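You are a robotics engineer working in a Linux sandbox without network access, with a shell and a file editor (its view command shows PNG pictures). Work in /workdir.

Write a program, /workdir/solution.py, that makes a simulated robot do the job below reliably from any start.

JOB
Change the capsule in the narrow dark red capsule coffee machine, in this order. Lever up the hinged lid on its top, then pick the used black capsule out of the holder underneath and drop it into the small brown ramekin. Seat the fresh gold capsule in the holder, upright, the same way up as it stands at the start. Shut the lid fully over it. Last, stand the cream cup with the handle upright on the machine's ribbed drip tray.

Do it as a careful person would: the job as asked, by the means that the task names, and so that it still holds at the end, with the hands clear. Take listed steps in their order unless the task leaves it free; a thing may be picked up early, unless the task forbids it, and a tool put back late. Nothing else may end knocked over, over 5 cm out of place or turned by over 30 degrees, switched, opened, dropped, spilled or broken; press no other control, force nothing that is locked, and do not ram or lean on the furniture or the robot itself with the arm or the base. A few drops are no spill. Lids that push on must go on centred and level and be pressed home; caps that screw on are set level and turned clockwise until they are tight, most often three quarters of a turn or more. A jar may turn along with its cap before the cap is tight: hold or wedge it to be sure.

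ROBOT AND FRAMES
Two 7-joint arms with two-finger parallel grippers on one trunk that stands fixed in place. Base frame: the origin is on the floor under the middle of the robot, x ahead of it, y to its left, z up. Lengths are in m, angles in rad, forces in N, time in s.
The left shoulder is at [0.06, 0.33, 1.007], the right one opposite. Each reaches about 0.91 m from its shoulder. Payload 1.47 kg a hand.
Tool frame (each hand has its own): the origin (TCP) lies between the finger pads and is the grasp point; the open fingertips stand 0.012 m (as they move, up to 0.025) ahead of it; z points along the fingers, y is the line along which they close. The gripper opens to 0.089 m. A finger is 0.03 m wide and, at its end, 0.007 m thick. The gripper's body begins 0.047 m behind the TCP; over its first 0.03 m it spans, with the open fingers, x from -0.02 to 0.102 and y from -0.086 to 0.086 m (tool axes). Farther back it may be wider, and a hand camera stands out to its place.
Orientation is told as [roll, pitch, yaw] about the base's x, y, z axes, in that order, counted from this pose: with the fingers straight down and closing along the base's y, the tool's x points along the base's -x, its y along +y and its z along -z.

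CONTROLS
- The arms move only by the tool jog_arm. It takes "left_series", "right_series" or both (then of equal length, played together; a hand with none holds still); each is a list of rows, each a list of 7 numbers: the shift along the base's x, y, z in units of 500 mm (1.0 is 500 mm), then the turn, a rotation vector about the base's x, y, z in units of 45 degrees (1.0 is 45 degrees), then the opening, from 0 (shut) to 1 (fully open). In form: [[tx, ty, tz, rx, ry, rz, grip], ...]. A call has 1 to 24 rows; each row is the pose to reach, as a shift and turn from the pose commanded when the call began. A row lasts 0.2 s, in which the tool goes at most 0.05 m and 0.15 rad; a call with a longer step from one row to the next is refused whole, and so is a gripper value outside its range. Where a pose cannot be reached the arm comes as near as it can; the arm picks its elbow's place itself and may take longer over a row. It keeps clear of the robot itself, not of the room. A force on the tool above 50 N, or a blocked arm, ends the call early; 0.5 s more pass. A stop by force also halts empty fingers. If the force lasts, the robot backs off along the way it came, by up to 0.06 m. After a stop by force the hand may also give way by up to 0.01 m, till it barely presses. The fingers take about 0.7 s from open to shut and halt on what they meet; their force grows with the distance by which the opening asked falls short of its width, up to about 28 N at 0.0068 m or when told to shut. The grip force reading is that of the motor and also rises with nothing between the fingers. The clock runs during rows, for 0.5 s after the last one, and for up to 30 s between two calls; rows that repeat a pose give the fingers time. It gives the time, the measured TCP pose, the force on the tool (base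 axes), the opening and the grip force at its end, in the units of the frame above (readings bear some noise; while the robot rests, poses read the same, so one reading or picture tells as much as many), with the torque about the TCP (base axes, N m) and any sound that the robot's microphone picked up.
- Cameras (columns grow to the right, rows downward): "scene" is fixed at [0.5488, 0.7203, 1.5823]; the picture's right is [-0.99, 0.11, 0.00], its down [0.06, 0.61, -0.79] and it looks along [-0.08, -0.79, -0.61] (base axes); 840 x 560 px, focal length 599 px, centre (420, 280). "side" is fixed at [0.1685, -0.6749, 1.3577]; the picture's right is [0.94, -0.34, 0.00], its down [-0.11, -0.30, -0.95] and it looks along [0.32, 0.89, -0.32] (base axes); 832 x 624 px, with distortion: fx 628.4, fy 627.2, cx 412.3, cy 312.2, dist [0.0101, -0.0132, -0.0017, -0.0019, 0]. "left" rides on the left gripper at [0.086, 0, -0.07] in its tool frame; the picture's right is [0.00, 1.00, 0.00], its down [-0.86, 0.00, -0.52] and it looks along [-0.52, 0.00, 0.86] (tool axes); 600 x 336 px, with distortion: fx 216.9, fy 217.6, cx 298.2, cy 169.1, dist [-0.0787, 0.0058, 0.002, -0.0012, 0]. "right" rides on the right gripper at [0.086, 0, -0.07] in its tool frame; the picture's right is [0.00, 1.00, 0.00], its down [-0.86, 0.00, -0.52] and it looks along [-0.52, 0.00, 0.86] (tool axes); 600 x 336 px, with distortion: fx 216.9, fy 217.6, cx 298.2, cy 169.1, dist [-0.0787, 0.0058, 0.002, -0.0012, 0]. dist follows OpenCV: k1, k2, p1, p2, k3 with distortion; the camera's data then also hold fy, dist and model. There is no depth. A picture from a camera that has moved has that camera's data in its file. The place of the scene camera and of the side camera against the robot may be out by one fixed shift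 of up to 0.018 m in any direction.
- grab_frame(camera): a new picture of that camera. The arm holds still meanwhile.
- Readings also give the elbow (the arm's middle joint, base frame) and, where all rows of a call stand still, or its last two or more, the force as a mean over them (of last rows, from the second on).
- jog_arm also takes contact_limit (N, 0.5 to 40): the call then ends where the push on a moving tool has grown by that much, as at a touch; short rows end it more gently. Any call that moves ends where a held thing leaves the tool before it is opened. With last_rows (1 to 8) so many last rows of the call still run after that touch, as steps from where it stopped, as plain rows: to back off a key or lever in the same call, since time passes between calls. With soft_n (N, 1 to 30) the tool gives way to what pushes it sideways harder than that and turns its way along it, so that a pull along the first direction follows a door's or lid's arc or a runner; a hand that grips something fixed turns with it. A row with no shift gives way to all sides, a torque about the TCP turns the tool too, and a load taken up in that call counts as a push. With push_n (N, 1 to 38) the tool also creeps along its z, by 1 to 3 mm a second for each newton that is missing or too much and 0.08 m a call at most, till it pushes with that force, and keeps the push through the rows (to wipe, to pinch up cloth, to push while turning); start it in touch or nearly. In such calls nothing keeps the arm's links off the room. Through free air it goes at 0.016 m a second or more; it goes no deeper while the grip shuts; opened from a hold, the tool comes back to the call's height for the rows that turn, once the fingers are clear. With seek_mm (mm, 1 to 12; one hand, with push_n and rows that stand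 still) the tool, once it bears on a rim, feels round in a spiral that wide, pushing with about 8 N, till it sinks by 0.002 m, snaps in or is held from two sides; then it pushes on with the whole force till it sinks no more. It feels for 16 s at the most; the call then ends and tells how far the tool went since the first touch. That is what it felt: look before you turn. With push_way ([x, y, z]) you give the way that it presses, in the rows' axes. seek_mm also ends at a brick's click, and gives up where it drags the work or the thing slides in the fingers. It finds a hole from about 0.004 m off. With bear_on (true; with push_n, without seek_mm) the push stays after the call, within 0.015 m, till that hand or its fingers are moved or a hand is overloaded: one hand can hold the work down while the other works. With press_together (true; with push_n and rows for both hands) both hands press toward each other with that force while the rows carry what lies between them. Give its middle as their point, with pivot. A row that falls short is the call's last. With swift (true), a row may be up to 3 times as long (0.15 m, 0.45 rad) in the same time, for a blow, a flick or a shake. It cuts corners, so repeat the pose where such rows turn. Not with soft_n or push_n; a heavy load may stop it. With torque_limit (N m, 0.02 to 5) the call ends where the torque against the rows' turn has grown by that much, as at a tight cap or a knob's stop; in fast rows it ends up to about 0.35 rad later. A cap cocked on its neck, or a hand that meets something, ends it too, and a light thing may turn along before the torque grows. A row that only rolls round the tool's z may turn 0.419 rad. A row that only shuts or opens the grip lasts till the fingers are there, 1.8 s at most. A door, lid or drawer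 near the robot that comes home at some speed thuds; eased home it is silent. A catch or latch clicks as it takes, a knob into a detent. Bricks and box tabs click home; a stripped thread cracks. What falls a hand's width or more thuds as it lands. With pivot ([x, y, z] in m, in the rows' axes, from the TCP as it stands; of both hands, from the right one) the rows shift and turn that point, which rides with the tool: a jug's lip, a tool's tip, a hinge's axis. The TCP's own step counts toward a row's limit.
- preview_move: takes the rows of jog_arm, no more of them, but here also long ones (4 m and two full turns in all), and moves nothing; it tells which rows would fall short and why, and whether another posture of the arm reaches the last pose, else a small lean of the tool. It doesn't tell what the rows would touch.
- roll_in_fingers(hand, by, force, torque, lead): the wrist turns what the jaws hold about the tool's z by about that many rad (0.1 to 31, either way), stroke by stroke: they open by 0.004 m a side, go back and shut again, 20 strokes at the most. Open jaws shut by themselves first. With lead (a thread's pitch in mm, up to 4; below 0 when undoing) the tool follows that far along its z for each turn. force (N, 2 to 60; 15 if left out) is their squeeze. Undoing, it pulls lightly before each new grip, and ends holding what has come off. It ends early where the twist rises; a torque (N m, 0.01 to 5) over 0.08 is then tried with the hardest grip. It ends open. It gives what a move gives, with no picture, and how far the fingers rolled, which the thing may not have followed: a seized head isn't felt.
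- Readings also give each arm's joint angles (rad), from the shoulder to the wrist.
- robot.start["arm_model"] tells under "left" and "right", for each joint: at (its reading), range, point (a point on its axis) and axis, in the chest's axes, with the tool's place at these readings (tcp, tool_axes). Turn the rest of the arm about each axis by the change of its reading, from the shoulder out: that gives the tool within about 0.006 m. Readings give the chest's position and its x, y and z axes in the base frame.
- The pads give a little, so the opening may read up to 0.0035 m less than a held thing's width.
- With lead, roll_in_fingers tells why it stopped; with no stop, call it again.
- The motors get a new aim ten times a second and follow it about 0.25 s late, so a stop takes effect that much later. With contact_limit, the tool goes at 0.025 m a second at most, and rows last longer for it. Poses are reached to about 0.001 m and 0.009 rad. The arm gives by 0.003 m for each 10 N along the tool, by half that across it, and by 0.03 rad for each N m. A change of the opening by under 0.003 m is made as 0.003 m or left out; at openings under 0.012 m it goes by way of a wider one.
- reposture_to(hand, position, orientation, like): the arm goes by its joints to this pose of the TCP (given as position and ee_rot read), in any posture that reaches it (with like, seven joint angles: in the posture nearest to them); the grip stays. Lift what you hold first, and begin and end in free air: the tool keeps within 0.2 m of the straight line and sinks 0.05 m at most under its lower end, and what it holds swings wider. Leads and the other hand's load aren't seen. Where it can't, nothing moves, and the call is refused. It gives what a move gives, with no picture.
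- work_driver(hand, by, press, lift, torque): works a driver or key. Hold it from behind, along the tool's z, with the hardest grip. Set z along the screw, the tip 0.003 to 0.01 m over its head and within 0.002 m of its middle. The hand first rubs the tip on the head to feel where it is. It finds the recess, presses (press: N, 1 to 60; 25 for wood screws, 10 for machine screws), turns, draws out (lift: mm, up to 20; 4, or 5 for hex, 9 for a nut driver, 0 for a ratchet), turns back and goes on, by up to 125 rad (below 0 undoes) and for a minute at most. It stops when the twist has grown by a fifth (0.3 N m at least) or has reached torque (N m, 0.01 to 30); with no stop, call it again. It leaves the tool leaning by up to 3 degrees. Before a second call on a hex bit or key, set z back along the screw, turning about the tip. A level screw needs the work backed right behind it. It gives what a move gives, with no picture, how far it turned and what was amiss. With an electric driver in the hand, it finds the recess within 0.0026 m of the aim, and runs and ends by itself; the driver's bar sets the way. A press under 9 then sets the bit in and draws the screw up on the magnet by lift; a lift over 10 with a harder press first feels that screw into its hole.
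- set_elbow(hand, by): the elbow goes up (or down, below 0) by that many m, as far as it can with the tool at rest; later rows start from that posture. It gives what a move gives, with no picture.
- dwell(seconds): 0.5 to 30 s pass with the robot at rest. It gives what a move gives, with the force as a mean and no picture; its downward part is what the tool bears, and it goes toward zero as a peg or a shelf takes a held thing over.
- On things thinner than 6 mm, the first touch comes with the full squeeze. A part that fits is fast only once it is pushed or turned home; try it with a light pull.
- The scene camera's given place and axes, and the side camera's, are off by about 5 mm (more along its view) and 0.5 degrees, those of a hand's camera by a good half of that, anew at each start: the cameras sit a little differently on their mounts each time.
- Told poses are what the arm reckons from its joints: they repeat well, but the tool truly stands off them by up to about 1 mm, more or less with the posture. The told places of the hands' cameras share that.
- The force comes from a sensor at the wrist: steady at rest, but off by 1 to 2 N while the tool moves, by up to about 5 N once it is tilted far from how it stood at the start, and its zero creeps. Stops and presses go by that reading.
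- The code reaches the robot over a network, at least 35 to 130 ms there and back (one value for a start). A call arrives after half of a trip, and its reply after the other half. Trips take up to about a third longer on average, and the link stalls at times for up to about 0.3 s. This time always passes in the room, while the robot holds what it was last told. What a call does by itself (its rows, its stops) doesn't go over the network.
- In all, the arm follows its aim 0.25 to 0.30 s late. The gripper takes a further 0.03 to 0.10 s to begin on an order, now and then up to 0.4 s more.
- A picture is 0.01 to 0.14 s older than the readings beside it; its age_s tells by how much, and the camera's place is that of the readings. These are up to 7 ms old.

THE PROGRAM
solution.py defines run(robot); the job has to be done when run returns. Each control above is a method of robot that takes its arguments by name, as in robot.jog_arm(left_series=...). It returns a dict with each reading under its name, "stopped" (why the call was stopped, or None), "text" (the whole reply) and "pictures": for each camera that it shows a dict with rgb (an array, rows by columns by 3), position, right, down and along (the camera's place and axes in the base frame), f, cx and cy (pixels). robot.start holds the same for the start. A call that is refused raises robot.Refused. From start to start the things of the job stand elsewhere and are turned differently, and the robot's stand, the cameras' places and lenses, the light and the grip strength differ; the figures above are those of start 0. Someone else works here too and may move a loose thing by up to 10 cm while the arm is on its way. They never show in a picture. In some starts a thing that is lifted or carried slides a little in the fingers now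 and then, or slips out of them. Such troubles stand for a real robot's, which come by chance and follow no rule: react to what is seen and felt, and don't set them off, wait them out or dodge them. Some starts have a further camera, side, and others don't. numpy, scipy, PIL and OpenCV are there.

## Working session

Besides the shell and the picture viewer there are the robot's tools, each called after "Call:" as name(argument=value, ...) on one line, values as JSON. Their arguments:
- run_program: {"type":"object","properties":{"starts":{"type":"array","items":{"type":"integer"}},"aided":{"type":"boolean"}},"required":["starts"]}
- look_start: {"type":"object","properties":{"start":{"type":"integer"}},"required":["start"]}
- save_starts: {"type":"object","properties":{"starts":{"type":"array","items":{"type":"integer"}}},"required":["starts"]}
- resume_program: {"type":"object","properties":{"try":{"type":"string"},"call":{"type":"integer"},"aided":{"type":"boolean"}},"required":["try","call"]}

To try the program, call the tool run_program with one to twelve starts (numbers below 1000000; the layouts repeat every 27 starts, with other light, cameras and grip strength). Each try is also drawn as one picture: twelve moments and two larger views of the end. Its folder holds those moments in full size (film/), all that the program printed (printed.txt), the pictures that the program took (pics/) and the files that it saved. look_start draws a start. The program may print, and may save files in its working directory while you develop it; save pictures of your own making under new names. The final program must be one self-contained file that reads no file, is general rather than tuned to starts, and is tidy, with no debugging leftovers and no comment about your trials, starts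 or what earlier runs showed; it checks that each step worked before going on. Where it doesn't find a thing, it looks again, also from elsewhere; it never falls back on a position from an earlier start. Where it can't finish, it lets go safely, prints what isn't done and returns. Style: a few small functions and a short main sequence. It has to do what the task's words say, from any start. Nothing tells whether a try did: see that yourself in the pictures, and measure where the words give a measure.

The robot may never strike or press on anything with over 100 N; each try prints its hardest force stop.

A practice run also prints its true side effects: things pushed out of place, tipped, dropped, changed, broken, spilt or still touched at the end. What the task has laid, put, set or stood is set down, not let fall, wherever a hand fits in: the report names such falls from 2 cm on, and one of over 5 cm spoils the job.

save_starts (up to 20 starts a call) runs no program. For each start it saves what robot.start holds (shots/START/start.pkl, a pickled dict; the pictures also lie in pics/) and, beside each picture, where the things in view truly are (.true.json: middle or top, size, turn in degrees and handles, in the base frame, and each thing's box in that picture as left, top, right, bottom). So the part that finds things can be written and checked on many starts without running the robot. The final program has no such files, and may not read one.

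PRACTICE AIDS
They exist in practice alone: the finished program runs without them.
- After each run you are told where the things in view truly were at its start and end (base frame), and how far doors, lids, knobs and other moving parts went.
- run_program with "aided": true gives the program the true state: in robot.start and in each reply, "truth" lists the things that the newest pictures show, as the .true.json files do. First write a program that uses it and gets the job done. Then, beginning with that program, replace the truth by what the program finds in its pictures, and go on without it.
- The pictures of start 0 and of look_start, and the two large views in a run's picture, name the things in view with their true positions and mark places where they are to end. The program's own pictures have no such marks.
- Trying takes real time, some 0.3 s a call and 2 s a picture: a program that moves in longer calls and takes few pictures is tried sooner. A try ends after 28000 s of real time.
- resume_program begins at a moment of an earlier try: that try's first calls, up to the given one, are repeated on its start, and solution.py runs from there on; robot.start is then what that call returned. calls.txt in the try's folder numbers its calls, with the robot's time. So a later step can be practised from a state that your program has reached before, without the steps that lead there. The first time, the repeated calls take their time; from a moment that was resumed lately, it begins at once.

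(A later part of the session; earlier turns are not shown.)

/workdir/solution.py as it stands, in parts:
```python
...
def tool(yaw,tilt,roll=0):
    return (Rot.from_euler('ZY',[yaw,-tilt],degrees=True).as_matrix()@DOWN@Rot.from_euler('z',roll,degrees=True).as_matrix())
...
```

```bash
mkdir -p /workdir/src && cd /workdir/src && cat > a_base.py <<'EOF'
"""Changes the capsule in the coffee machine and stands the cup on its drip tray.

Lengths are in m and angles in degrees. The machine's frame has its origin under the middle of
the capsule holder, u toward the wall and v to the left; heights count from the floor.
A pose is a vector: the TCP's x, y, z, then the angles that `axes` takes.
"""
from itertools import product

import cv2
import numpy as np
from scipy.spatial.transform import Rotation

COUNTER, TRAY, HOLDER_FLOOR, HOLDER_TOP = .86, .88, 1.065, 1.08
HINGE, BAR = np.array([.043, 0, 1.092]), np.array([-.113, 0, .006])
LID_OPEN = 80
RAMEKIN_RADIUS, RAMEKIN_HEIGHT = .041, .042
CUP_RADIUS, CUP_HEIGHT, HANDLE_REACH = .0475, .077, .085
FULL_GAP, FINGERTIP = .089, .025
UP = np.array([0., 0, 1])


class Stuck(Exception):
    """A step cannot be done."""


# ---------------------------------------------------------------- poses and arms

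def toward(yaw):
    return np.array([np.cos(np.radians(yaw)), np.sin(np.radians(yaw)), 0])


def wrap(angle):
    return (angle + 180) % 360 - 180


def pose(point, yaw, tilt, roll=0, lean=0, slew=0):
    return np.r_[point, yaw, tilt, roll, lean, slew]


def axes(p):
    """Tool axes: fingers tilted toward yaw, leant sideways, rolled, and slewed about the closing line."""
    yaw, tilt, roll, lean, slew = p[3:]
    return (Rotation.from_euler('ZXY', [yaw, lean, 180 - tilt], degrees=True)
            * Rotation.from_euler('ZY', [roll, slew], degrees=True)).as_matrix()


def shifted(p, by):
    return np.r_[p[:3] + by, p[3:]]


def backed(p, by):
    return shifted(p, -by * axes(p)[:, 2])


def between(path, step, turn):
    """The poses along a path after its first, at most step and turn apart."""
    poses = []
    for a, b in zip(path, path[1:]):
        change = b - a
        count = int(max(np.linalg.norm(change[:3]) / step, np.abs(change[3:]).sum() / turn)) + 1
        poses += [a + change * (k + 1) / count for k in range(count)]
    return poses


class Arm:
    def __init__(self, robot, side):
        self.robot, self.side, self.sign = robot, side, 1 if side == 'left' else -1
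        self.shoulder = np.array([.06, .33 * self.sign, 1.007])
        self.rest = pose([.33, .28 * self.sign, 1.25], 15 * self.sign, 0)
        self.read(robot.start)
        self.pose, self.aim = pose(self.place, 0, 0), self.axes
        self.opening, self.clicked = FULL_GAP, False

    def read(self, reply):
        self.place = np.array(reply[self.side + '_position'])
        self.axes = Rotation.from_euler('xyz', reply[self.side + '_ee_rot']).as_matrix() * [-1, 1, -1]
        self.gap = reply[self.side + '_finger_gap']
        self.force = np.array(reply[self.side + '_ft_force'])

    def bearing(self, point):
        """The direction in which a point lies from the shoulder."""
        return np.degrees(np.arctan2(*(point[:3] - self.shoulder)[1::-1]))

    def series(self, poses):
        rows = [np.r_[(p[:3] - self.pose[:3]) / .5,
                      Rotation.from_matrix(axes(p) @ self.aim.T).as_rotvec(degrees=True) / 45,
                      self.opening / FULL_GAP].tolist() for p in poses]
        return {self.side + '_series': rows}

    def reaches(self, path):
        poses = between([self.pose, *path], .3, 60)
        return self.side + ' hand would fall short' not in self.robot.preview_move(**self.series(poses))

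    def move(self, *path, step=.04, loaded=False, **options):
        """Follows a path; returns why it was stopped, or None."""
        poses = between([self.pose, *path], step, step * 200)
        for first in range(0, len(poses), 20):
            part = poses[first:first + 20]
            reply = self.robot.jog_arm(**self.series(part), **options)
            self.read(reply)
            self.clicked |= 'click' in reply['text']
            self.pose, self.aim = part[-1], axes(part[-1])
            short = not loaded and np.linalg.norm(self.place - self.pose[:3]) > .005
            if reply['stopped'] or short:
                self.pose, self.aim = np.r_[self.place, self.pose[3:]], self.axes
                return reply['stopped'] or 'fell short'
        return None

    def go(self, *path, **options):
        """Follows a path through free air."""
        trouble = self.move(*path, **options)
        if trouble:
            raise Stuck(f'the {self.side} arm was stopped on its way ({trouble})')

    def touch(self, target, force):
        """Creeps toward a pose; tells whether the hand met something."""
        return self.move(target, step=.003, contact_limit=force) is not None

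    def fingers(self, opening):
        self.opening = opening
        self.move(self.pose, loaded=True)
        return self.gap


EOF
cat > b_room.py <<'EOF'
# ---------------------------------------------------------------- the room and the way through it

def box_points(x0, x1, y, z0, z1):
    return list(product(*(np.linspace(a, b, int((b - a) / .02) + 2) for a, b in ((x0, x1), (-y, y), (z0, z1)))))


# In tool axes: fingers, knuckles, body, motor box, camera and wrist.
HAND = np.array([point for box in (
    (-.015, .015, .025, -.02, .02), (-.02, .02, .06, -.07, -.03), (-.036, .036, .05, -.17, -.07),
    (-.057, -.035, .02, -.13, -.09), (.076, .106, .022, -.1, -.073), (-.04, .04, .04, -.29, -.17),
) for point in box_points(*box)])

# In the machine's frame: counter, tray, body, head, handle, and the strips along the wall
# on both sides, where other appliances stand.
FIXED = np.array([
    [(-.32, -2, 0), (.4, 2, COUNTER)], [(-.071, -.06, 0), (.05, .06, TRAY)], [(.04, -.06, 0), (.3, .06, 1.09)],
    [(-.044, -.048, 1.01), (.05, .048, 1.11)], [(-.074, -.035, 1.09), (0, .035, 1.105)],
    [(-.055, -2, 0), (.4, -.215, 1.2)], [(-.02, .19, 0), (.4, 2, 1.3)]])


class Room:
    """The two arms and where the things were last seen."""

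    def __init__(self, robot):
        self.robot = robot
        self.left, self.right = Arm(robot, 'left'), Arm(robot, 'right')
        self.origin = self.yaw = None
        self.ramekin = self.cup = self.handle = None
        self.lid = 0

    def at(self, u, v, z):
        return self.origin + u * toward(self.yaw) + v * toward(self.yaw + 90) + z * UP

    def local(self, points):
        return (points - self.origin) @ np.array([toward(self.yaw), toward(self.yaw + 90), UP]).T

    def arms_by_distance(self, point):
        return sorted((self.left, self.right), key=lambda arm: np.linalg.norm(arm.shoulder - point))

    def clearance(self, points, ignore=''):
        """The least distance from the points to the furniture, the cup and the ramekin."""
        local = self.local(points)[:, None]
        least = np.linalg.norm(local - np.clip(local, FIXED[:, 0], FIXED[:, 1]), axis=2).min()
        posts = []
        if self.ramekin is not None and ignore != 'ramekin':
            posts += [(self.ramekin, RAMEKIN_RADIUS, RAMEKIN_HEIGHT)]
        if self.cup is not None and ignore != 'cup':
            posts += [(self.cup, CUP_RADIUS, CUP_HEIGHT), (self.cup + .065 * toward(self.handle), .02, CUP_HEIGHT)]
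        for foot, radius, height in posts:
            beside = np.linalg.norm((points - foot)[:, :2], axis=1) - radius
            above = points[:, 2] - foot[2] - height
            least = min(least, np.hypot(beside.clip(0), above.clip(0)).min())
        return least

    def hand_clear(self, *poses, margin=.008, ignore='', fingers=False):
        """Whether the hand keeps off everything at these poses; the fingers only count if asked."""
        points = HAND if fingers else HAND[HAND[:, 2] < -.025]
        return all(self.clearance(p[:3] + points @ axes(p).T, ignore) > margin for p in poses)


def within_reach(arm, *poses):
    """A quick test: the wrist is neither too near to the shoulder nor too far from it."""
    return all(.25 < np.linalg.norm(backed(p, .247)[:3] - arm.shoulder) < .69 for p in poses)


def first_reached(arm, paths):
    """The first of the paths that the arm can follow from where it is, or None."""
    return next((path for path in paths if within_reach(arm, *path) and arm.reaches(path)), None)


def withdraw(room, arm):
    """Brings a hand that is free of the work to its resting place."""
    u, v, z = room.local(arm.pose[:3])
    front = np.r_[room.at(min(u, -.14), v, z), arm.pose[3:]]
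    halfway = np.r_[front[:2], max(z, 1.1), (front[3:] + arm.rest[3:]) / 2]
    if arm.move(front, halfway, arm.rest):
        arm.go(arm.rest)


EOF
cat > d_steps.py <<'EOF'
# ---------------------------------------------------------------- the lid

def bar_pose(room, arm, angle):
    """The pinch on the lid's bar, with the wrist slewed toward the arm's own side."""
    bar = HINGE + Rotation.from_euler('y', angle, degrees=True).apply(BAR)
    slew = -25 if arm is room.left or room.yaw > -20 else 0
    return backed(pose(room.at(*bar), room.yaw, 78 - .33 * angle, -90 * arm.sign, slew=slew), .012)


def bar_arc(room, arm, start, end):
    return [bar_pose(room, arm, angle) for angle in np.linspace(start, end, int(abs(end - start) / 8) + 2)]


def pinch_bar(room, arm):
    grasp = bar_pose(room, arm, room.lid)
    arm.opening = .032
    arm.go(backed(grasp, .09), backed(grasp, .035))
    arm.go(grasp, step=.01, contact_limit=5)
    if not .005 < arm.fingers(0) < .016:
        raise Stuck('the fingers missed the bar of the lid')


def release_bar(room, arm):
    arm.fingers(.032)
    arm.go(backed(arm.pose, .07), step=.02)


def hold_down(room, arm):
    """Bears on a front corner of the drip tray, as the machine is lighter than its catch is stiff."""
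    tip = room.at(-.055, .04 * arm.sign, TRAY)
    presses = [backed(pose(tip, room.yaw - arm.sign * yaw, tilt, -arm.sign * roll), FINGERTIP + .004)
               for tilt, yaw, roll in product((28, 22, 35), (40, 30, 50), (15, 45, 75))]
    path = first_reached(arm, ([shifted(p, .12 * UP - .08 * toward(p[3])), shifted(p, .03 * UP), p]
                               for p in presses if room.hand_clear(p)))
    if path is None:
        raise Stuck('no way to hold the machine down')
    arm.opening = 0
    arm.go(*path[:2])
    if not arm.touch(shifted(path[2], -.012 * UP), 4):
        raise Stuck('the drip tray was not felt')
    arm.move(*[arm.pose] * 10, loaded=True, push_n=28, push_way=[0, 0, -1], bear_on=True)
    arm.pose, arm.aim = np.r_[arm.place, arm.pose[3:]], arm.axes
    return path[1::-1]


def open_lid(room):
    lifter, holder, near = room.left, room.right, room.arms_by_distance(room.origin)[0]
    find_machine_closely(room, near)
    if near is holder:
        withdraw(room, near)
    find_loose_things(room)
    way_back = hold_down(room, holder)
    pinch_bar(room, lifter)
    lifter.move(*bar_arc(room, lifter, 0, 18), step=.004, loaded=True)
    room.lid = 18
    holder.move(way_back[0], step=.01, loaded=True)
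    holder.go(way_back[1])
    holder.opening = FULL_GAP
    withdraw(room, holder)
    if near is not lifter:
        release_bar(room, lifter)
        withdraw(room, lifter)
        pinch_bar(room, near)
    near.move(*bar_arc(room, near, room.lid, LID_OPEN), step=.012, loaded=True)
    room.lid = LID_OPEN
    release_bar(room, near)


def shut_lid(room):
    arm = room.arms_by_distance(room.origin)[0]
    pinch_bar(room, arm)
    arm.move(*bar_arc(room, arm, room.lid, 8), step=.012, loaded=True)
    arm.clicked = False
    for angle in range(4, -22, -2):
        if arm.move(bar_pose(room, arm, angle), loaded=True) or arm.clicked:
            break
    room.lid = 0
    arm.move(bar_pose(room, arm, 0), step=.01, loaded=True)
    release_bar(room, arm)
    withdraw(room, arm)
    if not arm.clicked:
        raise Stuck('the catch of the lid did not click')


# ---------------------------------------------------------------- the capsules

CAPSULE_TILT, CAPSULE_GAP, CAPSULE_BELOW = 30, .04, .042


def over(foot, yaw, height, back=0):
    """The pose over a capsule's foot in which it is held, raised by height."""
    return pose(foot + (CAPSULE_BELOW + height) * UP - (back + .0015) * toward(yaw), yaw, CAPSULE_TILT)


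def holds_capsule(arm):
    return .015 < arm.gap < .04


def take_used_capsule(room, arm):
    arm.opening = FULL_GAP
    arm.go(over(room.at(0, 0, HOLDER_FLOOR), room.yaw, .068, .03))
    find_holder(room, arm)
    seat = room.at(0, 0, HOLDER_FLOOR)
    arm.opening = CAPSULE_GAP
    arm.go(over(seat, room.yaw, .02))
    note(room, arm, 'hover')
    arm.touch(over(seat, room.yaw, -.006), 2)
    arm.go(shifted(arm.pose, .001 * UP))
    arm.fingers(0)
    arm.go(over(seat, room.yaw, .03), step=.01)
    arm.go(over(seat, room.yaw, .035, .14))
    note(room, arm, 'held')


def drop_paths(room, arm):
    """Ways to bring a held capsule into the ramekin, the lowest first."""
    bearing = arm.bearing(room.ramekin)
    yaws = sorted(np.arange(-15, 91, 15) * arm.sign + bearing, key=lambda yaw: abs(yaw - room.yaw))
    for height, tilt, yaw in product((.016, .03, .045), (20, 30, 10, 40, 50), yaws):
        capsule = room.ramekin + (height + .015) * UP
        drop = backed(pose(capsule, yaw, tilt), .022)
        drop = shifted(drop, -axes(drop)[:, 0] * .013)
        above = shifted(drop, (.1 - height) * UP - .03 * toward(yaw))
        u, v, _ = room.local(above[:3])
        gate = np.r_[room.at(min(u, -.14), v, 1.08), above[3:]]
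        if room.hand_clear(drop, above, ignore='ramekin'):
            yield [gate, above, shifted(drop, .04 * UP), drop]


def drop_in_ramekin(room, arm):
    for _ in range(4):
        path = first_reached(arm, drop_paths(room, arm))
        if path is None:
            raise Stuck('the ramekin is out of reach')
        planned = room.ramekin
        arm.go(*path[:2])
        find_ramekin(room, arm)
        if np.linalg.norm(room.ramekin - planned) < .015:
            break
        arm.go(path[0])
    gate, above, over_rim, drop = [shifted(p, room.ramekin - planned) for p in path]
    arm.go(over_rim)
    arm.touch(drop, 2)
    note(room, arm, 'drop')
    arm.fingers(.036)
    arm.go(over_rim, above, step=.02)
    note(room, arm, 'dropped')
    arm.go(gate)


def remove_used_capsule(room):
    arm = room.arms_by_distance(room.origin)[0]
    take_used_capsule(room, arm)
    if not holds_capsule(arm):
        raise Stuck('the used capsule is not in the fingers')
    drop_in_ramekin(room, arm)


def take_fresh_capsule(room, arm):
    foot = find_fresh_capsule(room, None)
    arm.opening = FULL_GAP
    for _ in range(4):
        yaws = sorted(np.arange(0, 91, 10) * arm.sign + arm.bearing(foot), key=lambda yaw: abs(yaw - room.yaw))
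        path = first_reached(arm, ([over(foot, yaw, .068, .03), over(foot, yaw, 0)]
                                   for yaw in yaws if room.hand_clear(over(foot, yaw, 0))))
        if path is None:
            raise Stuck('the fresh capsule is out of reach')
        arm.go(path[0])
        planned, foot = foot, find_fresh_capsule(room, arm)
        if np.linalg.norm(foot - planned) < .015:
            break
    yaw = path[0][3]
    arm.opening = CAPSULE_GAP
    arm.go(over(foot, yaw, .02))
    note(room, arm, 'hover')
    arm.touch(over(foot, yaw, -.002), 2)
    arm.fingers(0)
    arm.go(over(foot, yaw, .03), step=.01)
    note(room, arm, 'held')


def seat_fresh_capsule(room):
    arm = room.arms_by_distance(room.origin)[0]
    take_fresh_capsule(room, arm)
    if not holds_capsule(arm):
        raise Stuck('the fresh capsule is not in the fingers')
    seat = room.at(0, 0, HOLDER_FLOOR)
    arm.go(shifted(arm.pose, .08 * UP), over(seat, room.yaw, .04, .14), over(seat, room.yaw, .04, .02))
    note(room, arm, 'seat0')
    arm.go(over(seat, room.yaw, .022), step=.02)
    note(room, arm, 'seat1')
    arm.touch(over(seat, room.yaw, -.006), 2)
    arm.fingers(.03)
    arm.go(over(seat, room.yaw, .02), step=.01)
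    arm.opening = FULL_GAP
    arm.go(over(seat, room.yaw, .068, .03))
    note(room, arm, 'seated')


# ---------------------------------------------------------------- the cup

def rim_pose(foot, yaw, tilt, side):
    """The pinch on the cup's rim, on the left (side 1) or right (side -1) of the approach."""
    point = foot + .045 * toward(yaw + 90 * side) + (CUP_HEIGHT - .002) * UP - .01 * np.sin(np.radians(tilt)) * toward(yaw)
    return pose(point, yaw, tilt, lean=-7 * side)


def cup_points(foot, handle):
    rings = [foot + radius * toward(angle) + z * UP for angle in range(0, 360, 30)
             for radius, z in ((.025, .008), (.04, .025), (CUP_RADIUS, .045), (CUP_RADIUS, CUP_HEIGHT))]
    return np.array(rings + [foot + reach * toward(handle) + z * UP for reach, z in ((.06, .025), (HANDLE_REACH, .045), (.08, .068))])


def cup_ways(room, arm, goal, yaws, tilt, side):
    """Paths that carry the cup to the goal, for each pair of approach directions in yaws."""
    for start, end in yaws:
        if abs(wrap(room.handle - start - 90 * side)) < 48:
            continue
        grasp, place = rim_pose(room.cup, start, tilt, side), rim_pose(goal, end, tilt, side)
        if not (within_reach(arm, grasp, place) and room.hand_clear(grasp, place, ignore='cup')):
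            continue
        if room.clearance(cup_points(goal, room.handle + end - start), 'cup') < .007:
            continue
        gate = goal + min(0, -.14 - room.local(goal)[0]) * toward(end)
        for lift in (COUNTER + .015, COUNTER + .035, COUNTER + .055):
            stops = [np.r_[foot[:2], max(lift, foot[2] + .012), yaw] for foot, yaw in ((room.cup, start), (gate, end), (goal, end))]
            carry = between([stops[0], *stops], .03, 15)
            if all(room.clearance(cup_points(c[:3], room.handle + c[3] - start), 'cup') > .012
                   and room.hand_clear(rim_pose(c[:3], c[3], tilt, side), ignore='cup') for c in carry):
                yield [shifted(grasp, .05 * UP), grasp, *(rim_pose(c[:3], c[3], tilt, side) for c in carry[::3] + carry[-1:]), place]
                break


def ways_to_tray(room, arm):
    yaws = [(room.yaw - arm.sign * start, room.yaw - arm.sign * end) for start, end in
            sorted(product(range(-60, 41, 10), (35, 25, 45, 15)), key=lambda pair: abs(pair[0]) + abs(pair[1] - 35))]
    return cup_ways(room, arm, room.at(-.02, 0, TRAY), yaws, 50, -arm.sign)


def ways_to_turn(room, arm):
    """Ways to stand the cup down elsewhere, with its handle turned for the way to the tray."""
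    turn = wrap(room.yaw - arm.sign * 190 - room.handle)
    spots = [room.at(u, arm.sign * v, COUNTER) for u, v in product((-.19, -.15, -.22), np.arange(.05, .45, .04))]
    spots = [spot for spot in spots if np.linalg.norm((spot - arm.shoulder)[:2]) > .42]
    for goal in sorted(spots, key=lambda spot: np.linalg.norm(spot - room.cup)):
        bearing = arm.bearing(room.cup)
        yaws = [(bearing + arm.sign * a - turn / 2, bearing + arm.sign * a + turn / 2) for a in (90, 110, 70, 130, 150)]
        for side in (1, -1):
            yield from cup_ways(room, arm, goal, yaws, 0, side)


def view_cup(room, arm):
    for _ in range(3):
        planned = room.cup
        bearing = arm.bearing(planned)
        path = first_reached(arm, ([pose(planned + .2 * UP - .03 * toward(bearing), bearing + arm.sign * 15, tilt)] for tilt in (10, 0, 25, 40)))
        if path is None:
            raise Stuck('the cup is out of reach')
        arm.opening = FULL_GAP
        arm.go(*path)
        find_cup(room, arm)
        if np.linalg.norm(room.cup - planned) < .04:
            break


def carry_cup(room, arm, path):
    above, grasp, *carry, place = path
    arm.opening = .032
    arm.go(shifted(above, .03 * UP), above)
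    note(room, arm, 'cuphover')
    arm.touch(grasp, 3)
    if not .003 < arm.fingers(0) < .02:
        raise Stuck('the fingers missed the rim of the cup')
    arm.go(*carry, step=.02)
    note(room, arm, 'cupheld')
    arm.touch(shifted(place, -.01 * UP), 3)
    arm.fingers(.026)


def serve_cup(room):
    find_loose_things(room)
    arm = room.arms_by_distance(room.cup)[0]
    for _ in range(3):
        view_cup(room, arm)
        path = first_reached(arm, ways_to_tray(room, arm))
        if path is not None:
            carry_cup(room, arm, path)
            arm.go(backed(arm.pose, .06), step=.015)
            withdraw(room, arm)
            note(room, arm, 'end')
            return
        path = first_reached(arm, ways_to_turn(room, arm))
        if path is None:
            raise Stuck('no way to carry the cup')
        carry_cup(room, arm, path)
        arm.go(backed(arm.pose, .08), step=.02)
        find_cup(room, arm)
    raise Stuck('the cup could not be brought to the tray')


def run(robot):
    room = Room(robot)
    find_machine(room)
    for arm in (room.left, room.right):
        arm.go(arm.rest)
    try:
        for step in (open_lid, remove_used_capsule, seat_fresh_capsule, shut_lid, serve_cup):
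            step(room)
    except Stuck as trouble:
        print('Not done:', step.__name__, trouble)
EOF
cat > c_stub.py <<'EOF'
# ---- dev stubs
import pickle,sys,time
np.set_printoptions(precision=4,suppress=True,linewidth=200)
class Spy:
    def __init__(s,robot):
        s.r=robot; s.start=robot.start; s.Refused=robot.Refused; s.n=0; s.T={}; s.log=open('log.txt','w'); s.k=0; s.prev=0; s.see(robot.start,'start')
    def see(s,r,name):
        if r.get('truth'):
            for t in r['truth']:
                n=t['name']
                if n=='coffee capsule':
                    old={k:np.array(s.T[k]['centre']) for k in('used','gold') if k in s.T}
                    n=t.get('id') or ('gold' if 'gold' not in old else 'used' if 'used' not in old and np.linalg.norm(old['gold']-t['centre'])>.15 else min(old,key=lambda k:np.linalg.norm(old[k]-t['centre'])))
                s.T[n]=t
    def __getattr__(s,name):
        def call(**kw):
            r=getattr(s.r,name)(**kw); s.n+=1; s.see(r,name)
            f=sys._getframe(1); who=[]
            while f and f.f_code.co_name!='run': who.append(f.f_code.co_name); f=f.f_back
            who='<'.join(w for w in who if w not in('move','<genexpr>','reaches'))
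            if name=='preview_move':
                s.prev+=1; print(s.n,'preview',who,[str(v)[:150] for k,v in r.items() if 'short' in k],file=s.log,flush=True); return r
            h='left' if 'left_series' in kw or kw.get('camera')=='left' else 'right'
            tr=' '.join(f"{k[:4]}{np.round(t.get('centre',t.get('top')),3).tolist()}/{t.get('tilt','')}" if 'now' not in t else f"lid{t['now']}" for k,t in s.T.items() if 'tray' not in k).replace(', ',',')
            print(s.n,f"{r['t']:.1f}",kw.get('camera',name[:3]),h[0],who,np.array(r[h+'_position']),'F',np.round(r[h+'_ft_force'],1),'g',r[h+'_finger_gap'],'q',np.round(r[h+'_joint angles'],1),str(r['stopped'] or '')[:110],[l[:80] for l in r['text'].split('\n') if l.startswith('heard')] or '',tr,file=s.log,flush=True)
            return r
        return call
def shot(room,cam,tag):
    R=room.robot; r=R.grab_frame(camera=cam); p=dict(r['pictures'][cam]); R.k+=1
    p['png']=cv2.imencode('.png',p.pop('rgb'))[1]; p['T']=dict(R.T); p['reply']={k:v for k,v in r.items() if k not in('pictures','truth')}; p['cam']=cam
    pickle.dump(p,open(f'p{R.k:02d}_{tag}_{cam}.pkl','wb'))
def note(room,arm,tag): shot(room,arm.side,tag)
def set_machine(room):
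    t=room.robot.T['capsule holder']; room.origin=np.array(t['top'])*[1,1,0]; room.yaw=t['yaw']+90
def set_things(room):
    T=room.robot.T; room.ramekin=np.r_[T['ramekin']['centre'][:2],COUNTER]; t=T['breakfast cup']; room.handle=t['yaw']; room.cup=np.r_[t['centre'][:2],t['foot_top_z'][0]]-.0185*toward(t['yaw'])
def find_machine(room): set_machine(room)
def find_machine_closely(room,arm):
    arm.go(pose(room.at(-.17,0,1.13),room.yaw,30)); shot(room,arm.side,'machine'); set_machine(room)
def find_holder(room,arm): shot(room,arm.side,'holder'); set_machine(room)
def find_loose_things(room):
    for c in ('scene','left','right'): shot(room,c,'things')
    set_things(room)
def find_ramekin(room,arm): shot(room,arm.side,'ramekin'); set_things(room)
def find_cup(room,arm): shot(room,arm.side,'cup'); set_things(room)
def find_fresh_capsule(room,arm):
    shot(room,arm.side if arm else 'scene','gold'); t=room.robot.T['gold']; return np.r_[t['centre'][:2],t['foot_top_z'][0]]
EOF
cat > z_dev.py <<'EOF'
_run=run
def run(robot):
    s=Spy(robot); t=time.time(); _run(s); print('calls',s.n,'previews',s.prev,'real',round(time.time()-t))
EOF
cat > ../mk.sh <<'EOF'
cd /workdir/src; case $1 in stub) cat a_base.py b_room.py c_stub.py d_steps.py z_dev.py;; esac > ../solution.py; cd ..; python3 -m py_compile solution.py
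EOF
cd .. && sh mk.sh stub && python3 - <<'EOF'
import solution as S, kin, numpy as np
print(np.abs(S.axes(S.pose([0,0,0],20,30,-90))-kin.tool(20,30,-90)).max())
for sl in (-25,25): print(sl, S.axes(S.pose([0,0,0],0,78,-90,slew=sl)).T.round(2), S.axes(S.pose([0,0,0],0,78,90,slew=sl))[:,2].round(2))
print(S.axes(S.rim_pose(np.zeros(3),0,0,1)).T.round(2), len(S.HAND))
EOF
```

```text
3.3306690738754696e-16
-25 [[ 0.41 -0.91 -0.09]
 [-0.21  0.   -0.98]
 [ 0.89  0.42 -0.19]] [ 0.89 -0.42 -0.19]
25 [[-0.41 -0.91  0.09]
 [-0.21  0.   -0.98]
 [ 0.89 -0.42 -0.19]] [ 0.89  0.42 -0.19]
[[-1.   -0.   -0.  ]
 [ 0.    0.99 -0.12]
 [ 0.   -0.12 -0.99]] 757
```

```bash
cd /workdir && python3 - <<'EOF'
import re
s=open('src/d_steps.py').read()
s=s.replace("    slew = -25 if arm is room.left or room.yaw > -20 else 0\n","").replace("slew=slew","slew=25")
open('src/d_steps.py','w').write(s)
EOF
sh mk.sh stub
```

```text
(no output)
```

Call:
run_program(starts=[0], aided=true)

```text
start 0: the program crashed; ended at 6 s after 4 calls; force stops 0; side effects: none; picture: runs/009_start0/film.png
truly, at the start (base frame, m): capsule machine lid middle [0.673, 0.14, 1.097], turned to -0.0 degrees (shut 0.0, open 80.0); ramekin middle [0.475, 0.042, 0.881], turned 22.0 degrees; coffee capsule middle [0.51, 0.285, 0.877], turned 180.0 degrees; capsule holder top [0.685, 0.14, 1.065], turned -90.0 degrees; breakfast cup middle [0.478, -0.168, 0.898], turned 11.0 degrees; capsule machine drip tray top [0.672, 0.14, 0.88], turned -90.0 degrees
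truly, at the end (base frame, m): capsule machine lid middle [0.673, 0.14, 1.097], turned to -0.0 degrees (shut 0.0, open 80.0); ramekin middle [0.475, 0.042, 0.881], turned 22.0 degrees; coffee capsule middle [0.51, 0.285, 0.877], turned 180.0 degrees; capsule holder top [0.685, 0.14, 1.065], turned -90.0 degrees; breakfast cup middle [0.478, -0.168, 0.898], turned 11.0 degrees; capsule machine drip tray top [0.672, 0.14, 0.88], turned -90.0 degrees; capsule machine power switch middle [0.73, 0.1, 1.0], turned to 0.0 degrees (shut 0.0, open 50.0); long coffee button middle [0.81, 0.104, 1.091], slid to -0.0 (shut 0.0, open 0.003); espresso button middle [0.81, 0.176, 1.091], slid to -0.0 (shut 0.0, open 0.003); capsule coffee machine middle [0.773, 0.14, 0.972], turned -90.0 degrees; capsule dish middle [0.55, 0.29, 0.871], turned 180.0 degrees; blender jug middle [0.77, 0.415, 1.113], turned -90.0 degrees; blender speed dial middle [0.677, 0.44, 0.945], turned to 0.0 degrees (shut 0.0, open 120.0); blender lid middle [0.77, 0.44, 1.222], turned -90.0 degrees; clear water tank middle [0.893, 0.14, 0.972], turned -90.0 degrees; coffee jug middle [0.722, -0.18, 0.966], turned -180.0 degrees
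truly, parts that move: capsule machine lid turns from 0 (shut) to 80 (open) degrees: -0 at the start, -0 to -0 on the way, -0 at the end; capsule machine power switch turns from 0 (shut) to 50 (open) degrees: 0 at the start, 0 to 0 on the way, 0 at the end; long coffee button slides from 0 (shut) to 3 (open) mm: -0 at the start, -0 to -0 on the way, -0 at the end; espresso button slides from 0 (shut) to 3 (open) mm: -0 at the start, -0 to -0 on the way, -0 at the end; blender speed dial turns from 0 (shut) to 120 (open) degrees: 0 at the start, 0 to 0 on the way, 0 at the end
Traceback (most recent call last):
  File "solution.py", line 562, in run
    s=Spy(robot); t=time.time(); _run(s); print('calls',s.n,'previews',s.prev,'real',round(time.time()-t))
                                 ~~~~^^^
  File "solution.py", line 557, in run
    step(room)
    ~~~~^^^^^^
  File "solution.py", line 297, in open_lid
    find_machine_closely(room, near)
    ~~~~~~~~~~~~~~~~~~~~^^^^^^^^^^^^
  File "solution.py", line 242, in find_machine_closely
    arm.go(pose(room.at(-.17,0,1.13),room.yaw,30)); shot(room,arm.side,'machine'); set_machine(room)
                                                    ~~~~^^^^^^^^^^^^^^^^^^^^^^^^^
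  File "solution.py", line 232, in shot
    R=room.robot; r=R.grab_frame(camera=cam); p=dict(r['pictures'][cam]); R.k+=1
                    ~~~~~~~~~~~~^^^^^^^^^^^^
  File "solution.py", line 228, in call
    print(s.n,f"{r['t']:.1f}",kw.get('camera',name[:3]),h[0],who,np.array(r[h+'_position']),'F',np.round(r[h+'_ft_force'],1),'g',r[h+'_finger_gap'],'q',np.round(r[h+'_joint angles'],1),str(r['stopped'] or '')[:110],[l[:80] for l in r['text'].split('\n') if l.startswith('heard')] or '',tr,file=s.log,flush=True)
                 ~^^^^^
KeyError: 't'
```

```bash
cd /workdir && python3 - <<'EOF'
s=open('src/c_stub.py').read()
s=s.replace("""            print(s.n,f"{r['t']:.1f}",kw.get('camera',name[:3]),h[0]""","""            if name=='grab_frame': print(s.n,'pic',kw['camera'],who,tr,file=s.log,flush=True); return r
            print(s.n,f"{r['t']:.1f}",name[:3],h[0]""")
open('src/c_stub.py','w').write(s)
EOF
sh mk.sh stub
```

```text
(no output)
```

Call:
run_program(starts=[0], aided=true)

```text
start 0: the program ran to its end; ended at 33 s after 18 calls; force stops 0; side effects: capsule machine lid is still touched; picture: runs/010_start0/film.png
truly, at the start (base frame, m): capsule machine lid middle [0.673, 0.14, 1.097], turned to -0.0 degrees (shut 0.0, open 80.0); ramekin middle [0.475, 0.042, 0.881], turned 22.0 degrees; coffee capsule middle [0.51, 0.285, 0.877], turned 180.0 degrees; capsule holder top [0.685, 0.14, 1.065], turned -90.0 degrees; breakfast cup middle [0.478, -0.168, 0.898], turned 11.0 degrees; capsule machine drip tray top [0.672, 0.14, 0.88], turned -90.0 degrees
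truly, at the end (base frame, m): capsule machine lid middle [0.679, 0.141, 1.115], turned to 19.9 degrees (shut 0.0, open 80.0); coffee capsule middle [0.687, 0.141, 1.078], turned 180.0 degrees; ramekin middle [0.475, 0.042, 0.881], turned 22.0 degrees; coffee capsule middle [0.51, 0.285, 0.877], turned 180.0 degrees; capsule holder top [0.687, 0.141, 1.065], turned -90.0 degrees; breakfast cup middle [0.478, -0.168, 0.898], turned 11.0 degrees; capsule machine drip tray top [0.674, 0.141, 0.88], turned -90.0 degrees; capsule machine power switch middle [0.731, 0.101, 1.0], turned to 0.1 degrees (shut 0.0, open 50.0); espresso button middle [0.812, 0.177, 1.091], slid to -0.0 (shut 0.0, open 0.003); long coffee button middle [0.811, 0.105, 1.091], slid to -0.0 (shut 0.0, open 0.003); capsule coffee machine middle [0.774, 0.141, 0.972], turned -90.0 degrees; coffee jug middle [0.722, -0.18, 0.966], turned -180.0 degrees; capsule dish middle [0.55, 0.29, 0.871], turned 180.0 degrees; coffee machine switch middle [0.665, -0.238, 0.878], turned to -7.0 degrees (shut -7.0, open 7.0); candle drawer middle [0.573, -0.011, 0.68], slid to 0.0 (shut 0.0, open 0.328); blender jug middle [0.77, 0.415, 1.113], turned -90.0 degrees
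truly, parts that move: capsule machine lid turns from 0 (shut) to 80 (open) degrees: -0 at the start, -0 to 20.2 on the way, 19.9 at the end; capsule machine power switch turns from 0 (shut) to 50 (open) degrees: 0 at the start, 0 to 0.1 on the way, 0.1 at the end; long coffee button slides from 0 (shut) to 3 (open) mm: -0 at the start, -0 to -0 on the way, -0 at the end; espresso button slides from 0 (shut) to 3 (open) mm: -0 at the start, -0 to -0 on the way, -0 at the end; blender speed dial turns from 0 (shut) to 120 (open) degrees: 0 at the start, 0 to 0 on the way, 0 at the end; candle drawer slides from 0 (shut) to 328 (open) mm: 0 at the start, 0 to 0 on the way, 0 at the end; coffee machine switch turns from -7 (shut) to 7 (open) degrees: -7 at the start, -7 to -7 on the way, -7 at the end
Not done: open_lid the right arm was stopped on its way (fell short)
calls 18 previews 1 real 84
```

```bash
cd /workdir && cut -c1-200 runs/010_start0/log.txt
```

```text
1 1.5 jog l go [0.3299 0.2804 1.2494] F [-0.5 -0.2 -0.3] g 0.0889 q [ 0.7 -0.5 -0.3  1.6 -0.2  2.  -2.5]   lid-0.0 rame[0.475,0.042,0.881]/0 gold[0.51,0.285,0.877]/0 caps[0.685,0.14,1.065]/ brea[0.478
2 3.3 jog r go [ 0.3304 -0.2799  1.2496] F [0.5 0.4 0.2] g 0.0889 q [ 0.4 -0.5 -0.1  1.6 -0.1  2.  -2.6]   lid-0.0 rame[0.475,0.042,0.881]/0 gold[0.51,0.285,0.877]/0 caps[0.685,0.14,1.065]/ brea[0.478
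3 5.4 jog l go<find_machine_closely<open_lid [0.5149 0.1403 1.1303] F [0.  0.3 0.1] g 0.0889 q [ 0.8 -0.3 -0.3  2.1 -0.4  1.  -2.5]   lid-0.0 rame[0.475,0.042,0.881]/0 gold[0.51,0.285,0.877]/0 caps[0.
4 pic left shot<find_machine_closely<open_lid lid-0.0 rame[0.475,0.042,0.881]/0 gold[0.51,0.285,0.877]/0 caps[0.685,0.14,1.065]/ brea[0.478,-0.168,0.898]/0 caps[0.55,0.29,0.871]/0 lid0.0 lid-0.0 lid-0
5 pic scene shot<find_loose_things<open_lid lid-0.0 rame[0.475,0.042,0.881]/0 gold[0.51,0.285,0.877]/0 caps[0.685,0.14,1.065]/ brea[0.478,-0.168,0.898]/0 caps[0.55,0.29,0.871]/0 lid0.0 lid-0.0 lid-0.0
6 pic left shot<find_loose_things<open_lid lid-0.0 rame[0.475,0.042,0.881]/0 gold[0.51,0.285,0.877]/0 caps[0.685,0.14,1.065]/ brea[0.478,-0.168,0.898]/0 caps[0.55,0.29,0.871]/0 lid0.0 lid-0.0 lid-0.0 
7 pic right shot<find_loose_things<open_lid lid-0.0 rame[0.475,0.042,0.881]/0 gold[0.51,0.285,0.877]/0 caps[0.685,0.14,1.065]/ brea[0.478,-0.168,0.898]/0 caps[0.55,0.29,0.871]/0 lid0.0 lid-0.0 lid-0.0
8 preview first_reached<hold_down<open_lid []
9 10.3 jog r go<hold_down<open_lid [0.6192 0.0915 0.935 ] F [ 0.5  0.2 -0.3] g 0.0 q [ 0.6  0.5  0.1  1.6 -0.   0.5 -2.9]   lid-0.0 rame[0.475,0.042,0.881]/0 gold[0.51,0.285,0.877]/0 caps[0.685,0.14,1
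10 13.4 jog r touch<hold_down<open_lid [0.62   0.0912 0.9094] F [0.  0.  0.4] g 0.0 q [ 0.5  0.5  0.1  1.7 -0.1  0.5 -2.9] stopped in row 12 (right hand): the force on the tool changed by as much as w
11 16.1 jog r hold_down<open_lid [0.6205 0.0916 0.9094] F [-10.3  -9.   28.3] g 0.0 q [ 0.5  0.5  0.1  1.7 -0.1  0.4 -2.9]   lid-0.0 rame[0.475,0.042,0.881]/0 gold[0.51,0.285,0.877]/0 caps[0.685,0.14,
12 21.5 jog l go<pinch_bar<open_lid [0.5238 0.1809 1.1177] F [-0.1  0.9  0.2] g 0.0319 q [ 0.5 -0.4 -0.4  2.7 -0.4 -0.5 -1.4]   lid-0.0 rame[0.475,0.042,0.881]/0 gold[0.51,0.285,0.877]/0 caps[0.685,0.
13 22.8 jog l go<pinch_bar<open_lid [0.5732 0.1594 1.1066] F [-0.1  1.   0.1] g 0.0319 q [ 0.6 -0.1 -0.4  2.6 -0.4 -0.7 -1.3]   lid-0.0 rame[0.475,0.042,0.881]/0 gold[0.51,0.285,0.877]/0 caps[0.685,0.
14 24.8 jog l go<pinch_bar<open_lid [0.604  0.1448 1.1002] F [0.1 0.9 0.1] g 0.0319 q [ 0.6  0.  -0.4  2.5 -0.4 -0.8 -1.2]   lid-0.0 rame[0.475,0.042,0.881]/0 gold[0.51,0.285,0.877]/0 caps[0.685,0.14,
15 26.1 jog l fingers<pinch_bar<open_lid [0.6041 0.1445 1.1005] F [-1.2 -0.4  0.9] g 0.0099 q [ 0.6  0.  -0.4  2.5 -0.4 -0.8 -1.2]   lid-0.0 rame[0.475,0.042,0.881]/0 gold[0.51,0.285,0.877]/0 caps[0.6
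16 29.4 jog l open_lid [0.6135 0.1462 1.1394] F [ 4.5  2.6 -4.2] g 0.0099 q [ 0.6 -0.1 -0.5  2.3 -0.7 -0.5 -0.9]   lid19.6 rame[0.475,0.042,0.881]/0 gold[0.51,0.285,0.877]/0 caps[0.687,0.141,1.065]/ b
17 31.4 jog r open_lid [0.6189 0.0913 0.9108] F [ 0.3  0.3 -0.1] g 0.0 q [ 0.5  0.5  0.1  1.6 -0.1  0.5 -2.9]   lid20.2 rame[0.475,0.042,0.881]/0 gold[0.51,0.285,0.877]/0 caps[0.687,0.141,1.065]/ brea
18 32.9 jog r go<open_lid [0.5576 0.0395 0.9992] F [ 0.7 -0.2 -0.2] g 0.0 q [ 0.5  0.2  0.2  1.9 -0.   0.6 -2.9]   lid20.0 rame[0.475,0.042,0.881]/0 gold[0.51,0.285,0.877]/0 caps[0.687,0.141,1.065]/ b
```

View /workdir/runs/010_start0/film.png

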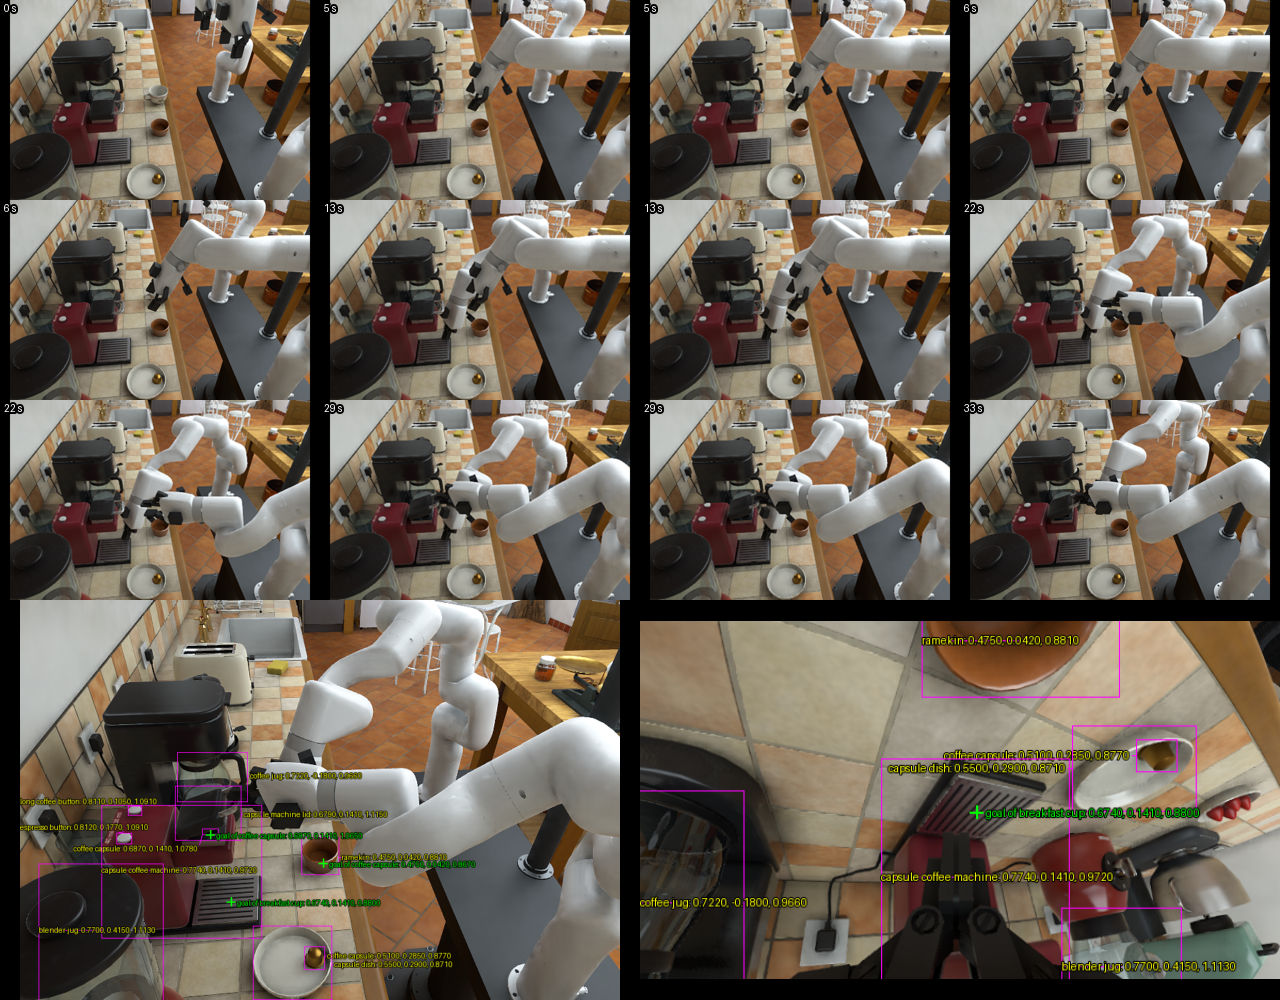

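```bash
cd /workdir && python3 - <<'EOF'
s=open('src/c_stub.py').read()
s=s.replace("""            tr=' '.join(f"{k[:4]}{np.round(t.get('centre',t.get('top')),3).tolist()}/{t.get('tilt','')}" if 'now' not in t else f"lid{t['now']}" for k,t in s.T.items() if 'tray' not in k).replace(', ',',')
""","""            now={k[-6:]:(f"{np.round(t.get('centre',t.get('top')),3).tolist()}/{t.get('tilt','')}/{t.get('yaw','')}" if 'now' not in t else f"{t['now']}") for k,t in s.T.items() if k in('used','gold','ramekin','breakfast cup','capsule holder','capsule machine lid','capsule dish')}
            tr=' '.join(k+v for k,v in now.items() if s.last.get(k)!=v).replace(', ',','); s.last=now
""").replace("s.prev=0;","s.prev=0; s.last={};").replace("who='<'.join(w for w in who if w not in('move','<genexpr>','reaches'))","who='<'.join([w for w in who if w not in('move','<genexpr>','reaches','shot','go','first_reached')][:2])")
open('src/c_stub.py','w').write(s)
s=open('src/a_base.py').read()
s=s.replace('''        trouble = self.move(*path, **options)
        if trouble:''','''        trouble = self.move(*path, **options)
        if trouble == 'fell short':
            trouble = self.move(path[-1], **options)
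        if trouble:''')
open('src/a_base.py','w').write(s)
s=open('src/d_steps.py').read()
s=s.replace("    arm.pose, arm.aim = np.r_[arm.place, arm.pose[3:]], arm.axes\n","")
s=s.replace("""    holder.move(way_back[0], step=.01, loaded=True)
    holder.go(way_back[1])
""","""    holder.move(shifted(holder.pose, .04 * UP), step=.008)
    holder.go(way_back)
""").replace("return path[1::-1]","return path[0]")
s=s.replace("""    find_machine_closely(room, near)
    if near is holder:
        withdraw(room, near)
    find_loose_things(room)
""","""    find_loose_things(room)
    find_machine_closely(room, near)
    withdraw(room, near)
""")
open('src/d_steps.py','w').write(s)
EOF
sh mk.sh stub
```

```text
(no output)
```

Call:
run_program(starts=[0,16], aided=true)

```text
start 0: the program ran to its end; ended at 172 s after 108 calls; force stops 0; side effects: none; picture: runs/011_start0/film.png
truly, at the start (base frame, m): capsule machine lid middle [0.673, 0.14, 1.097], turned to -0.0 degrees (shut 0.0, open 80.0); ramekin middle [0.475, 0.042, 0.881], turned 22.0 degrees; coffee capsule middle [0.51, 0.285, 0.877], turned 180.0 degrees; capsule holder top [0.685, 0.14, 1.065], turned -90.0 degrees; breakfast cup middle [0.478, -0.168, 0.898], turned 11.0 degrees; capsule machine drip tray top [0.672, 0.14, 0.88], turned -90.0 degrees
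truly, at the end (base frame, m): capsule machine lid middle [0.67, 0.138, 1.097], turned to -0.0 degrees (shut 0.0, open 80.0); coffee capsule middle [0.475, 0.04, 0.877], turned 175.0 degrees; ramekin middle [0.478, 0.041, 0.881], turned 23.0 degrees; coffee capsule middle [0.681, 0.137, 1.078], turned 176.0 degrees; capsule holder top [0.682, 0.138, 1.065], turned -90.0 degrees; breakfast cup middle [0.47, -0.209, 0.898], turned -168.0 degrees; capsule machine drip tray top [0.669, 0.138, 0.88], turned -90.0 degrees; coffee machine switch middle [0.665, -0.238, 0.878], turned to -7.0 degrees (shut -7.0, open 7.0); coffee jug middle [0.722, -0.18, 0.966], turned -180.0 degrees; candle drawer middle [0.573, -0.011, 0.68], slid to 0.0 (shut 0.0, open 0.328); coffee machine middle [0.782, -0.18, 1.007], turned -90.0 degrees; capsule machine power switch middle [0.727, 0.098, 1.0], turned to 0.1 degrees (shut 0.0, open 50.0); coffee machine lid middle [0.788, -0.18, 1.166], turned to -0.0 degrees (shut 0.0, open 100.0); capsule coffee machine middle [0.769, 0.138, 0.972], turned -90.0 degrees; long coffee button middle [0.807, 0.102, 1.091], slid to -0.0 (shut 0.0, open 0.003); tea towel drawer middle [0.573, -0.464, 0.68], slid to -0.0 (shut 0.0, open 0.328)
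truly, parts that move: capsule machine lid turns from 0 (shut) to 80 (open) degrees: -0 at the start, -0 to 80 on the way, -0 at the end; capsule machine power switch turns from 0 (shut) to 50 (open) degrees: 0 at the start, 0 to 0.1 on the way, 0.1 at the end; espresso button slides from 0 (shut) to 3 (open) mm: -0 at the start, -0 to -0 on the way, -0 at the end; long coffee button slides from 0 (shut) to 3 (open) mm: -0 at the start, -0 to -0 on the way, -0 at the end; blender speed dial turns from 0 (shut) to 120 (open) degrees: 0 at the start, 0 to 0 on the way, 0 at the end; candle drawer slides from 0 (shut) to 328 (open) mm: 0 at the start, 0 to 0 on the way, 0 at the end; coffee machine switch turns from -7 (shut) to 7 (open) degrees: -7 at the start, -7 to -7 on the way, -7 at the end; coffee machine lid turns from 0 (shut) to 100 (open) degrees: -0 at the start, -0 to -0 on the way, -0 at the end
Not done: serve_cup the fingers missed the rim of the cup
calls 108 previews 7 real 406

start 16: the program crashed; ended at 48 s after 24 calls; force stops 0; side effects: none; picture: runs/011_start16/film.png
truly, at the start (base frame, m): capsule machine lid middle [0.61, -0.412, 1.097], turned to -0.0 degrees (shut 0.0, open 80.0); ramekin middle [0.395, -0.421, 0.881], turned -108.0 degrees; coffee capsule middle [0.598, -0.194, 0.877], turned 135.0 degrees; capsule holder top [0.619, -0.421, 1.065], turned -135.0 degrees; breakfast cup middle [0.165, -0.546, 0.898], turned -58.0 degrees; capsule machine drip tray top [0.61, -0.412, 0.88], turned -135.0 degrees
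truly, at the end (base frame, m): capsule machine lid middle [0.613, -0.411, 1.119], turned to 24.1 degrees (shut 0.0, open 80.0); coffee capsule middle [0.62, -0.417, 1.077], turned -15.0 degrees; ramekin middle [0.395, -0.421, 0.881], turned -108.0 degrees; coffee capsule middle [0.598, -0.194, 0.877], turned 135.0 degrees; capsule holder top [0.617, -0.415, 1.065], turned -135.0 degrees; breakfast cup middle [0.165, -0.546, 0.898], turned -58.0 degrees; capsule machine drip tray top [0.608, -0.406, 0.88], turned -135.0 degrees; espresso button middle [0.731, -0.478, 1.091], slid to -0.0 (shut 0.0, open 0.003); long coffee button middle [0.68, -0.529, 1.091], slid to -0.0 (shut 0.0, open 0.003); capsule coffee machine middle [0.679, -0.477, 0.972], turned -135.0 degrees; capsule dish middle [0.629, -0.219, 0.871], turned 135.0 degrees; blender jug middle [0.873, -0.286, 1.113], turned -135.0 degrees; blender lid middle [0.891, -0.269, 1.222], turned -135.0 degrees; blender speed dial middle [0.825, -0.203, 0.945], turned to 0.0 degrees (shut 0.0, open 120.0); blender drive middle [0.891, -0.269, 1.006], turned to 0.0 degrees (shut 0.0, open 180.0); clear water tank middle [0.765, -0.562, 0.972], turned -134.0 degrees
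truly, parts that move: capsule machine lid turns from 0 (shut) to 80 (open) degrees: -0 at the start, -0 to 26.3 on the way, 24.1 at the end; espresso button slides from 0 (shut) to 3 (open) mm: -0 at the start, -0 to -0 on the way, -0 at the end; long coffee button slides from 0 (shut) to 3 (open) mm: -0 at the start, -0 to -0 on the way, -0 at the end; blender speed dial turns from 0 (shut) to 120 (open) degrees: 0 at the start, 0 to 0 on the way, 0 at the end; blender drive turns from 0 (shut) to 180 (open) degrees: 0 at the start, 0 to 0 on the way, 0 at the end; candle drawer slides from 0 (shut) to 328 (open) mm: 0 at the start, 0 to 0 on the way, 0 at the end; coffee machine switch turns from -7 (shut) to 7 (open) degrees: -7 at the start, -7 to -7 on the way, -7 at the end; coffee machine lid turns from 0 (shut) to 100 (open) degrees: -0 at the start, -0 to -0 on the way, -0 at the end
Traceback (most recent call last):
  File "solution.py", line 564, in run
    s=Spy(robot); t=time.time(); _run(s); print('calls',s.n,'previews',s.prev,'real',round(time.time()-t))
                                 ~~~~^^^
  File "solution.py", line 559, in run
    step(room)
    ~~~~^^^^^^
  File "solution.py", line 313, in open_lid
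    withdraw(room, lifter)
    ~~~~~~~~^^^^^^^^^^^^^^
  File "solution.py", line 203, in withdraw
    arm.go(arm.rest)
    ~~~~~~^^^^^^^^^^
  File "solution.py", line 111, in go
    trouble = self.move(*path, **options)
  File "solution.py", line 99, in move
    reply = self.robot.jog_arm(**self.series(part), **options)
  File "solution.py", line 222, in call
    r=getattr(s.r,name)(**kw); s.n+=1; s.see(r,name)
Refused: row 1 steps farther than a row can; nothing moved
```

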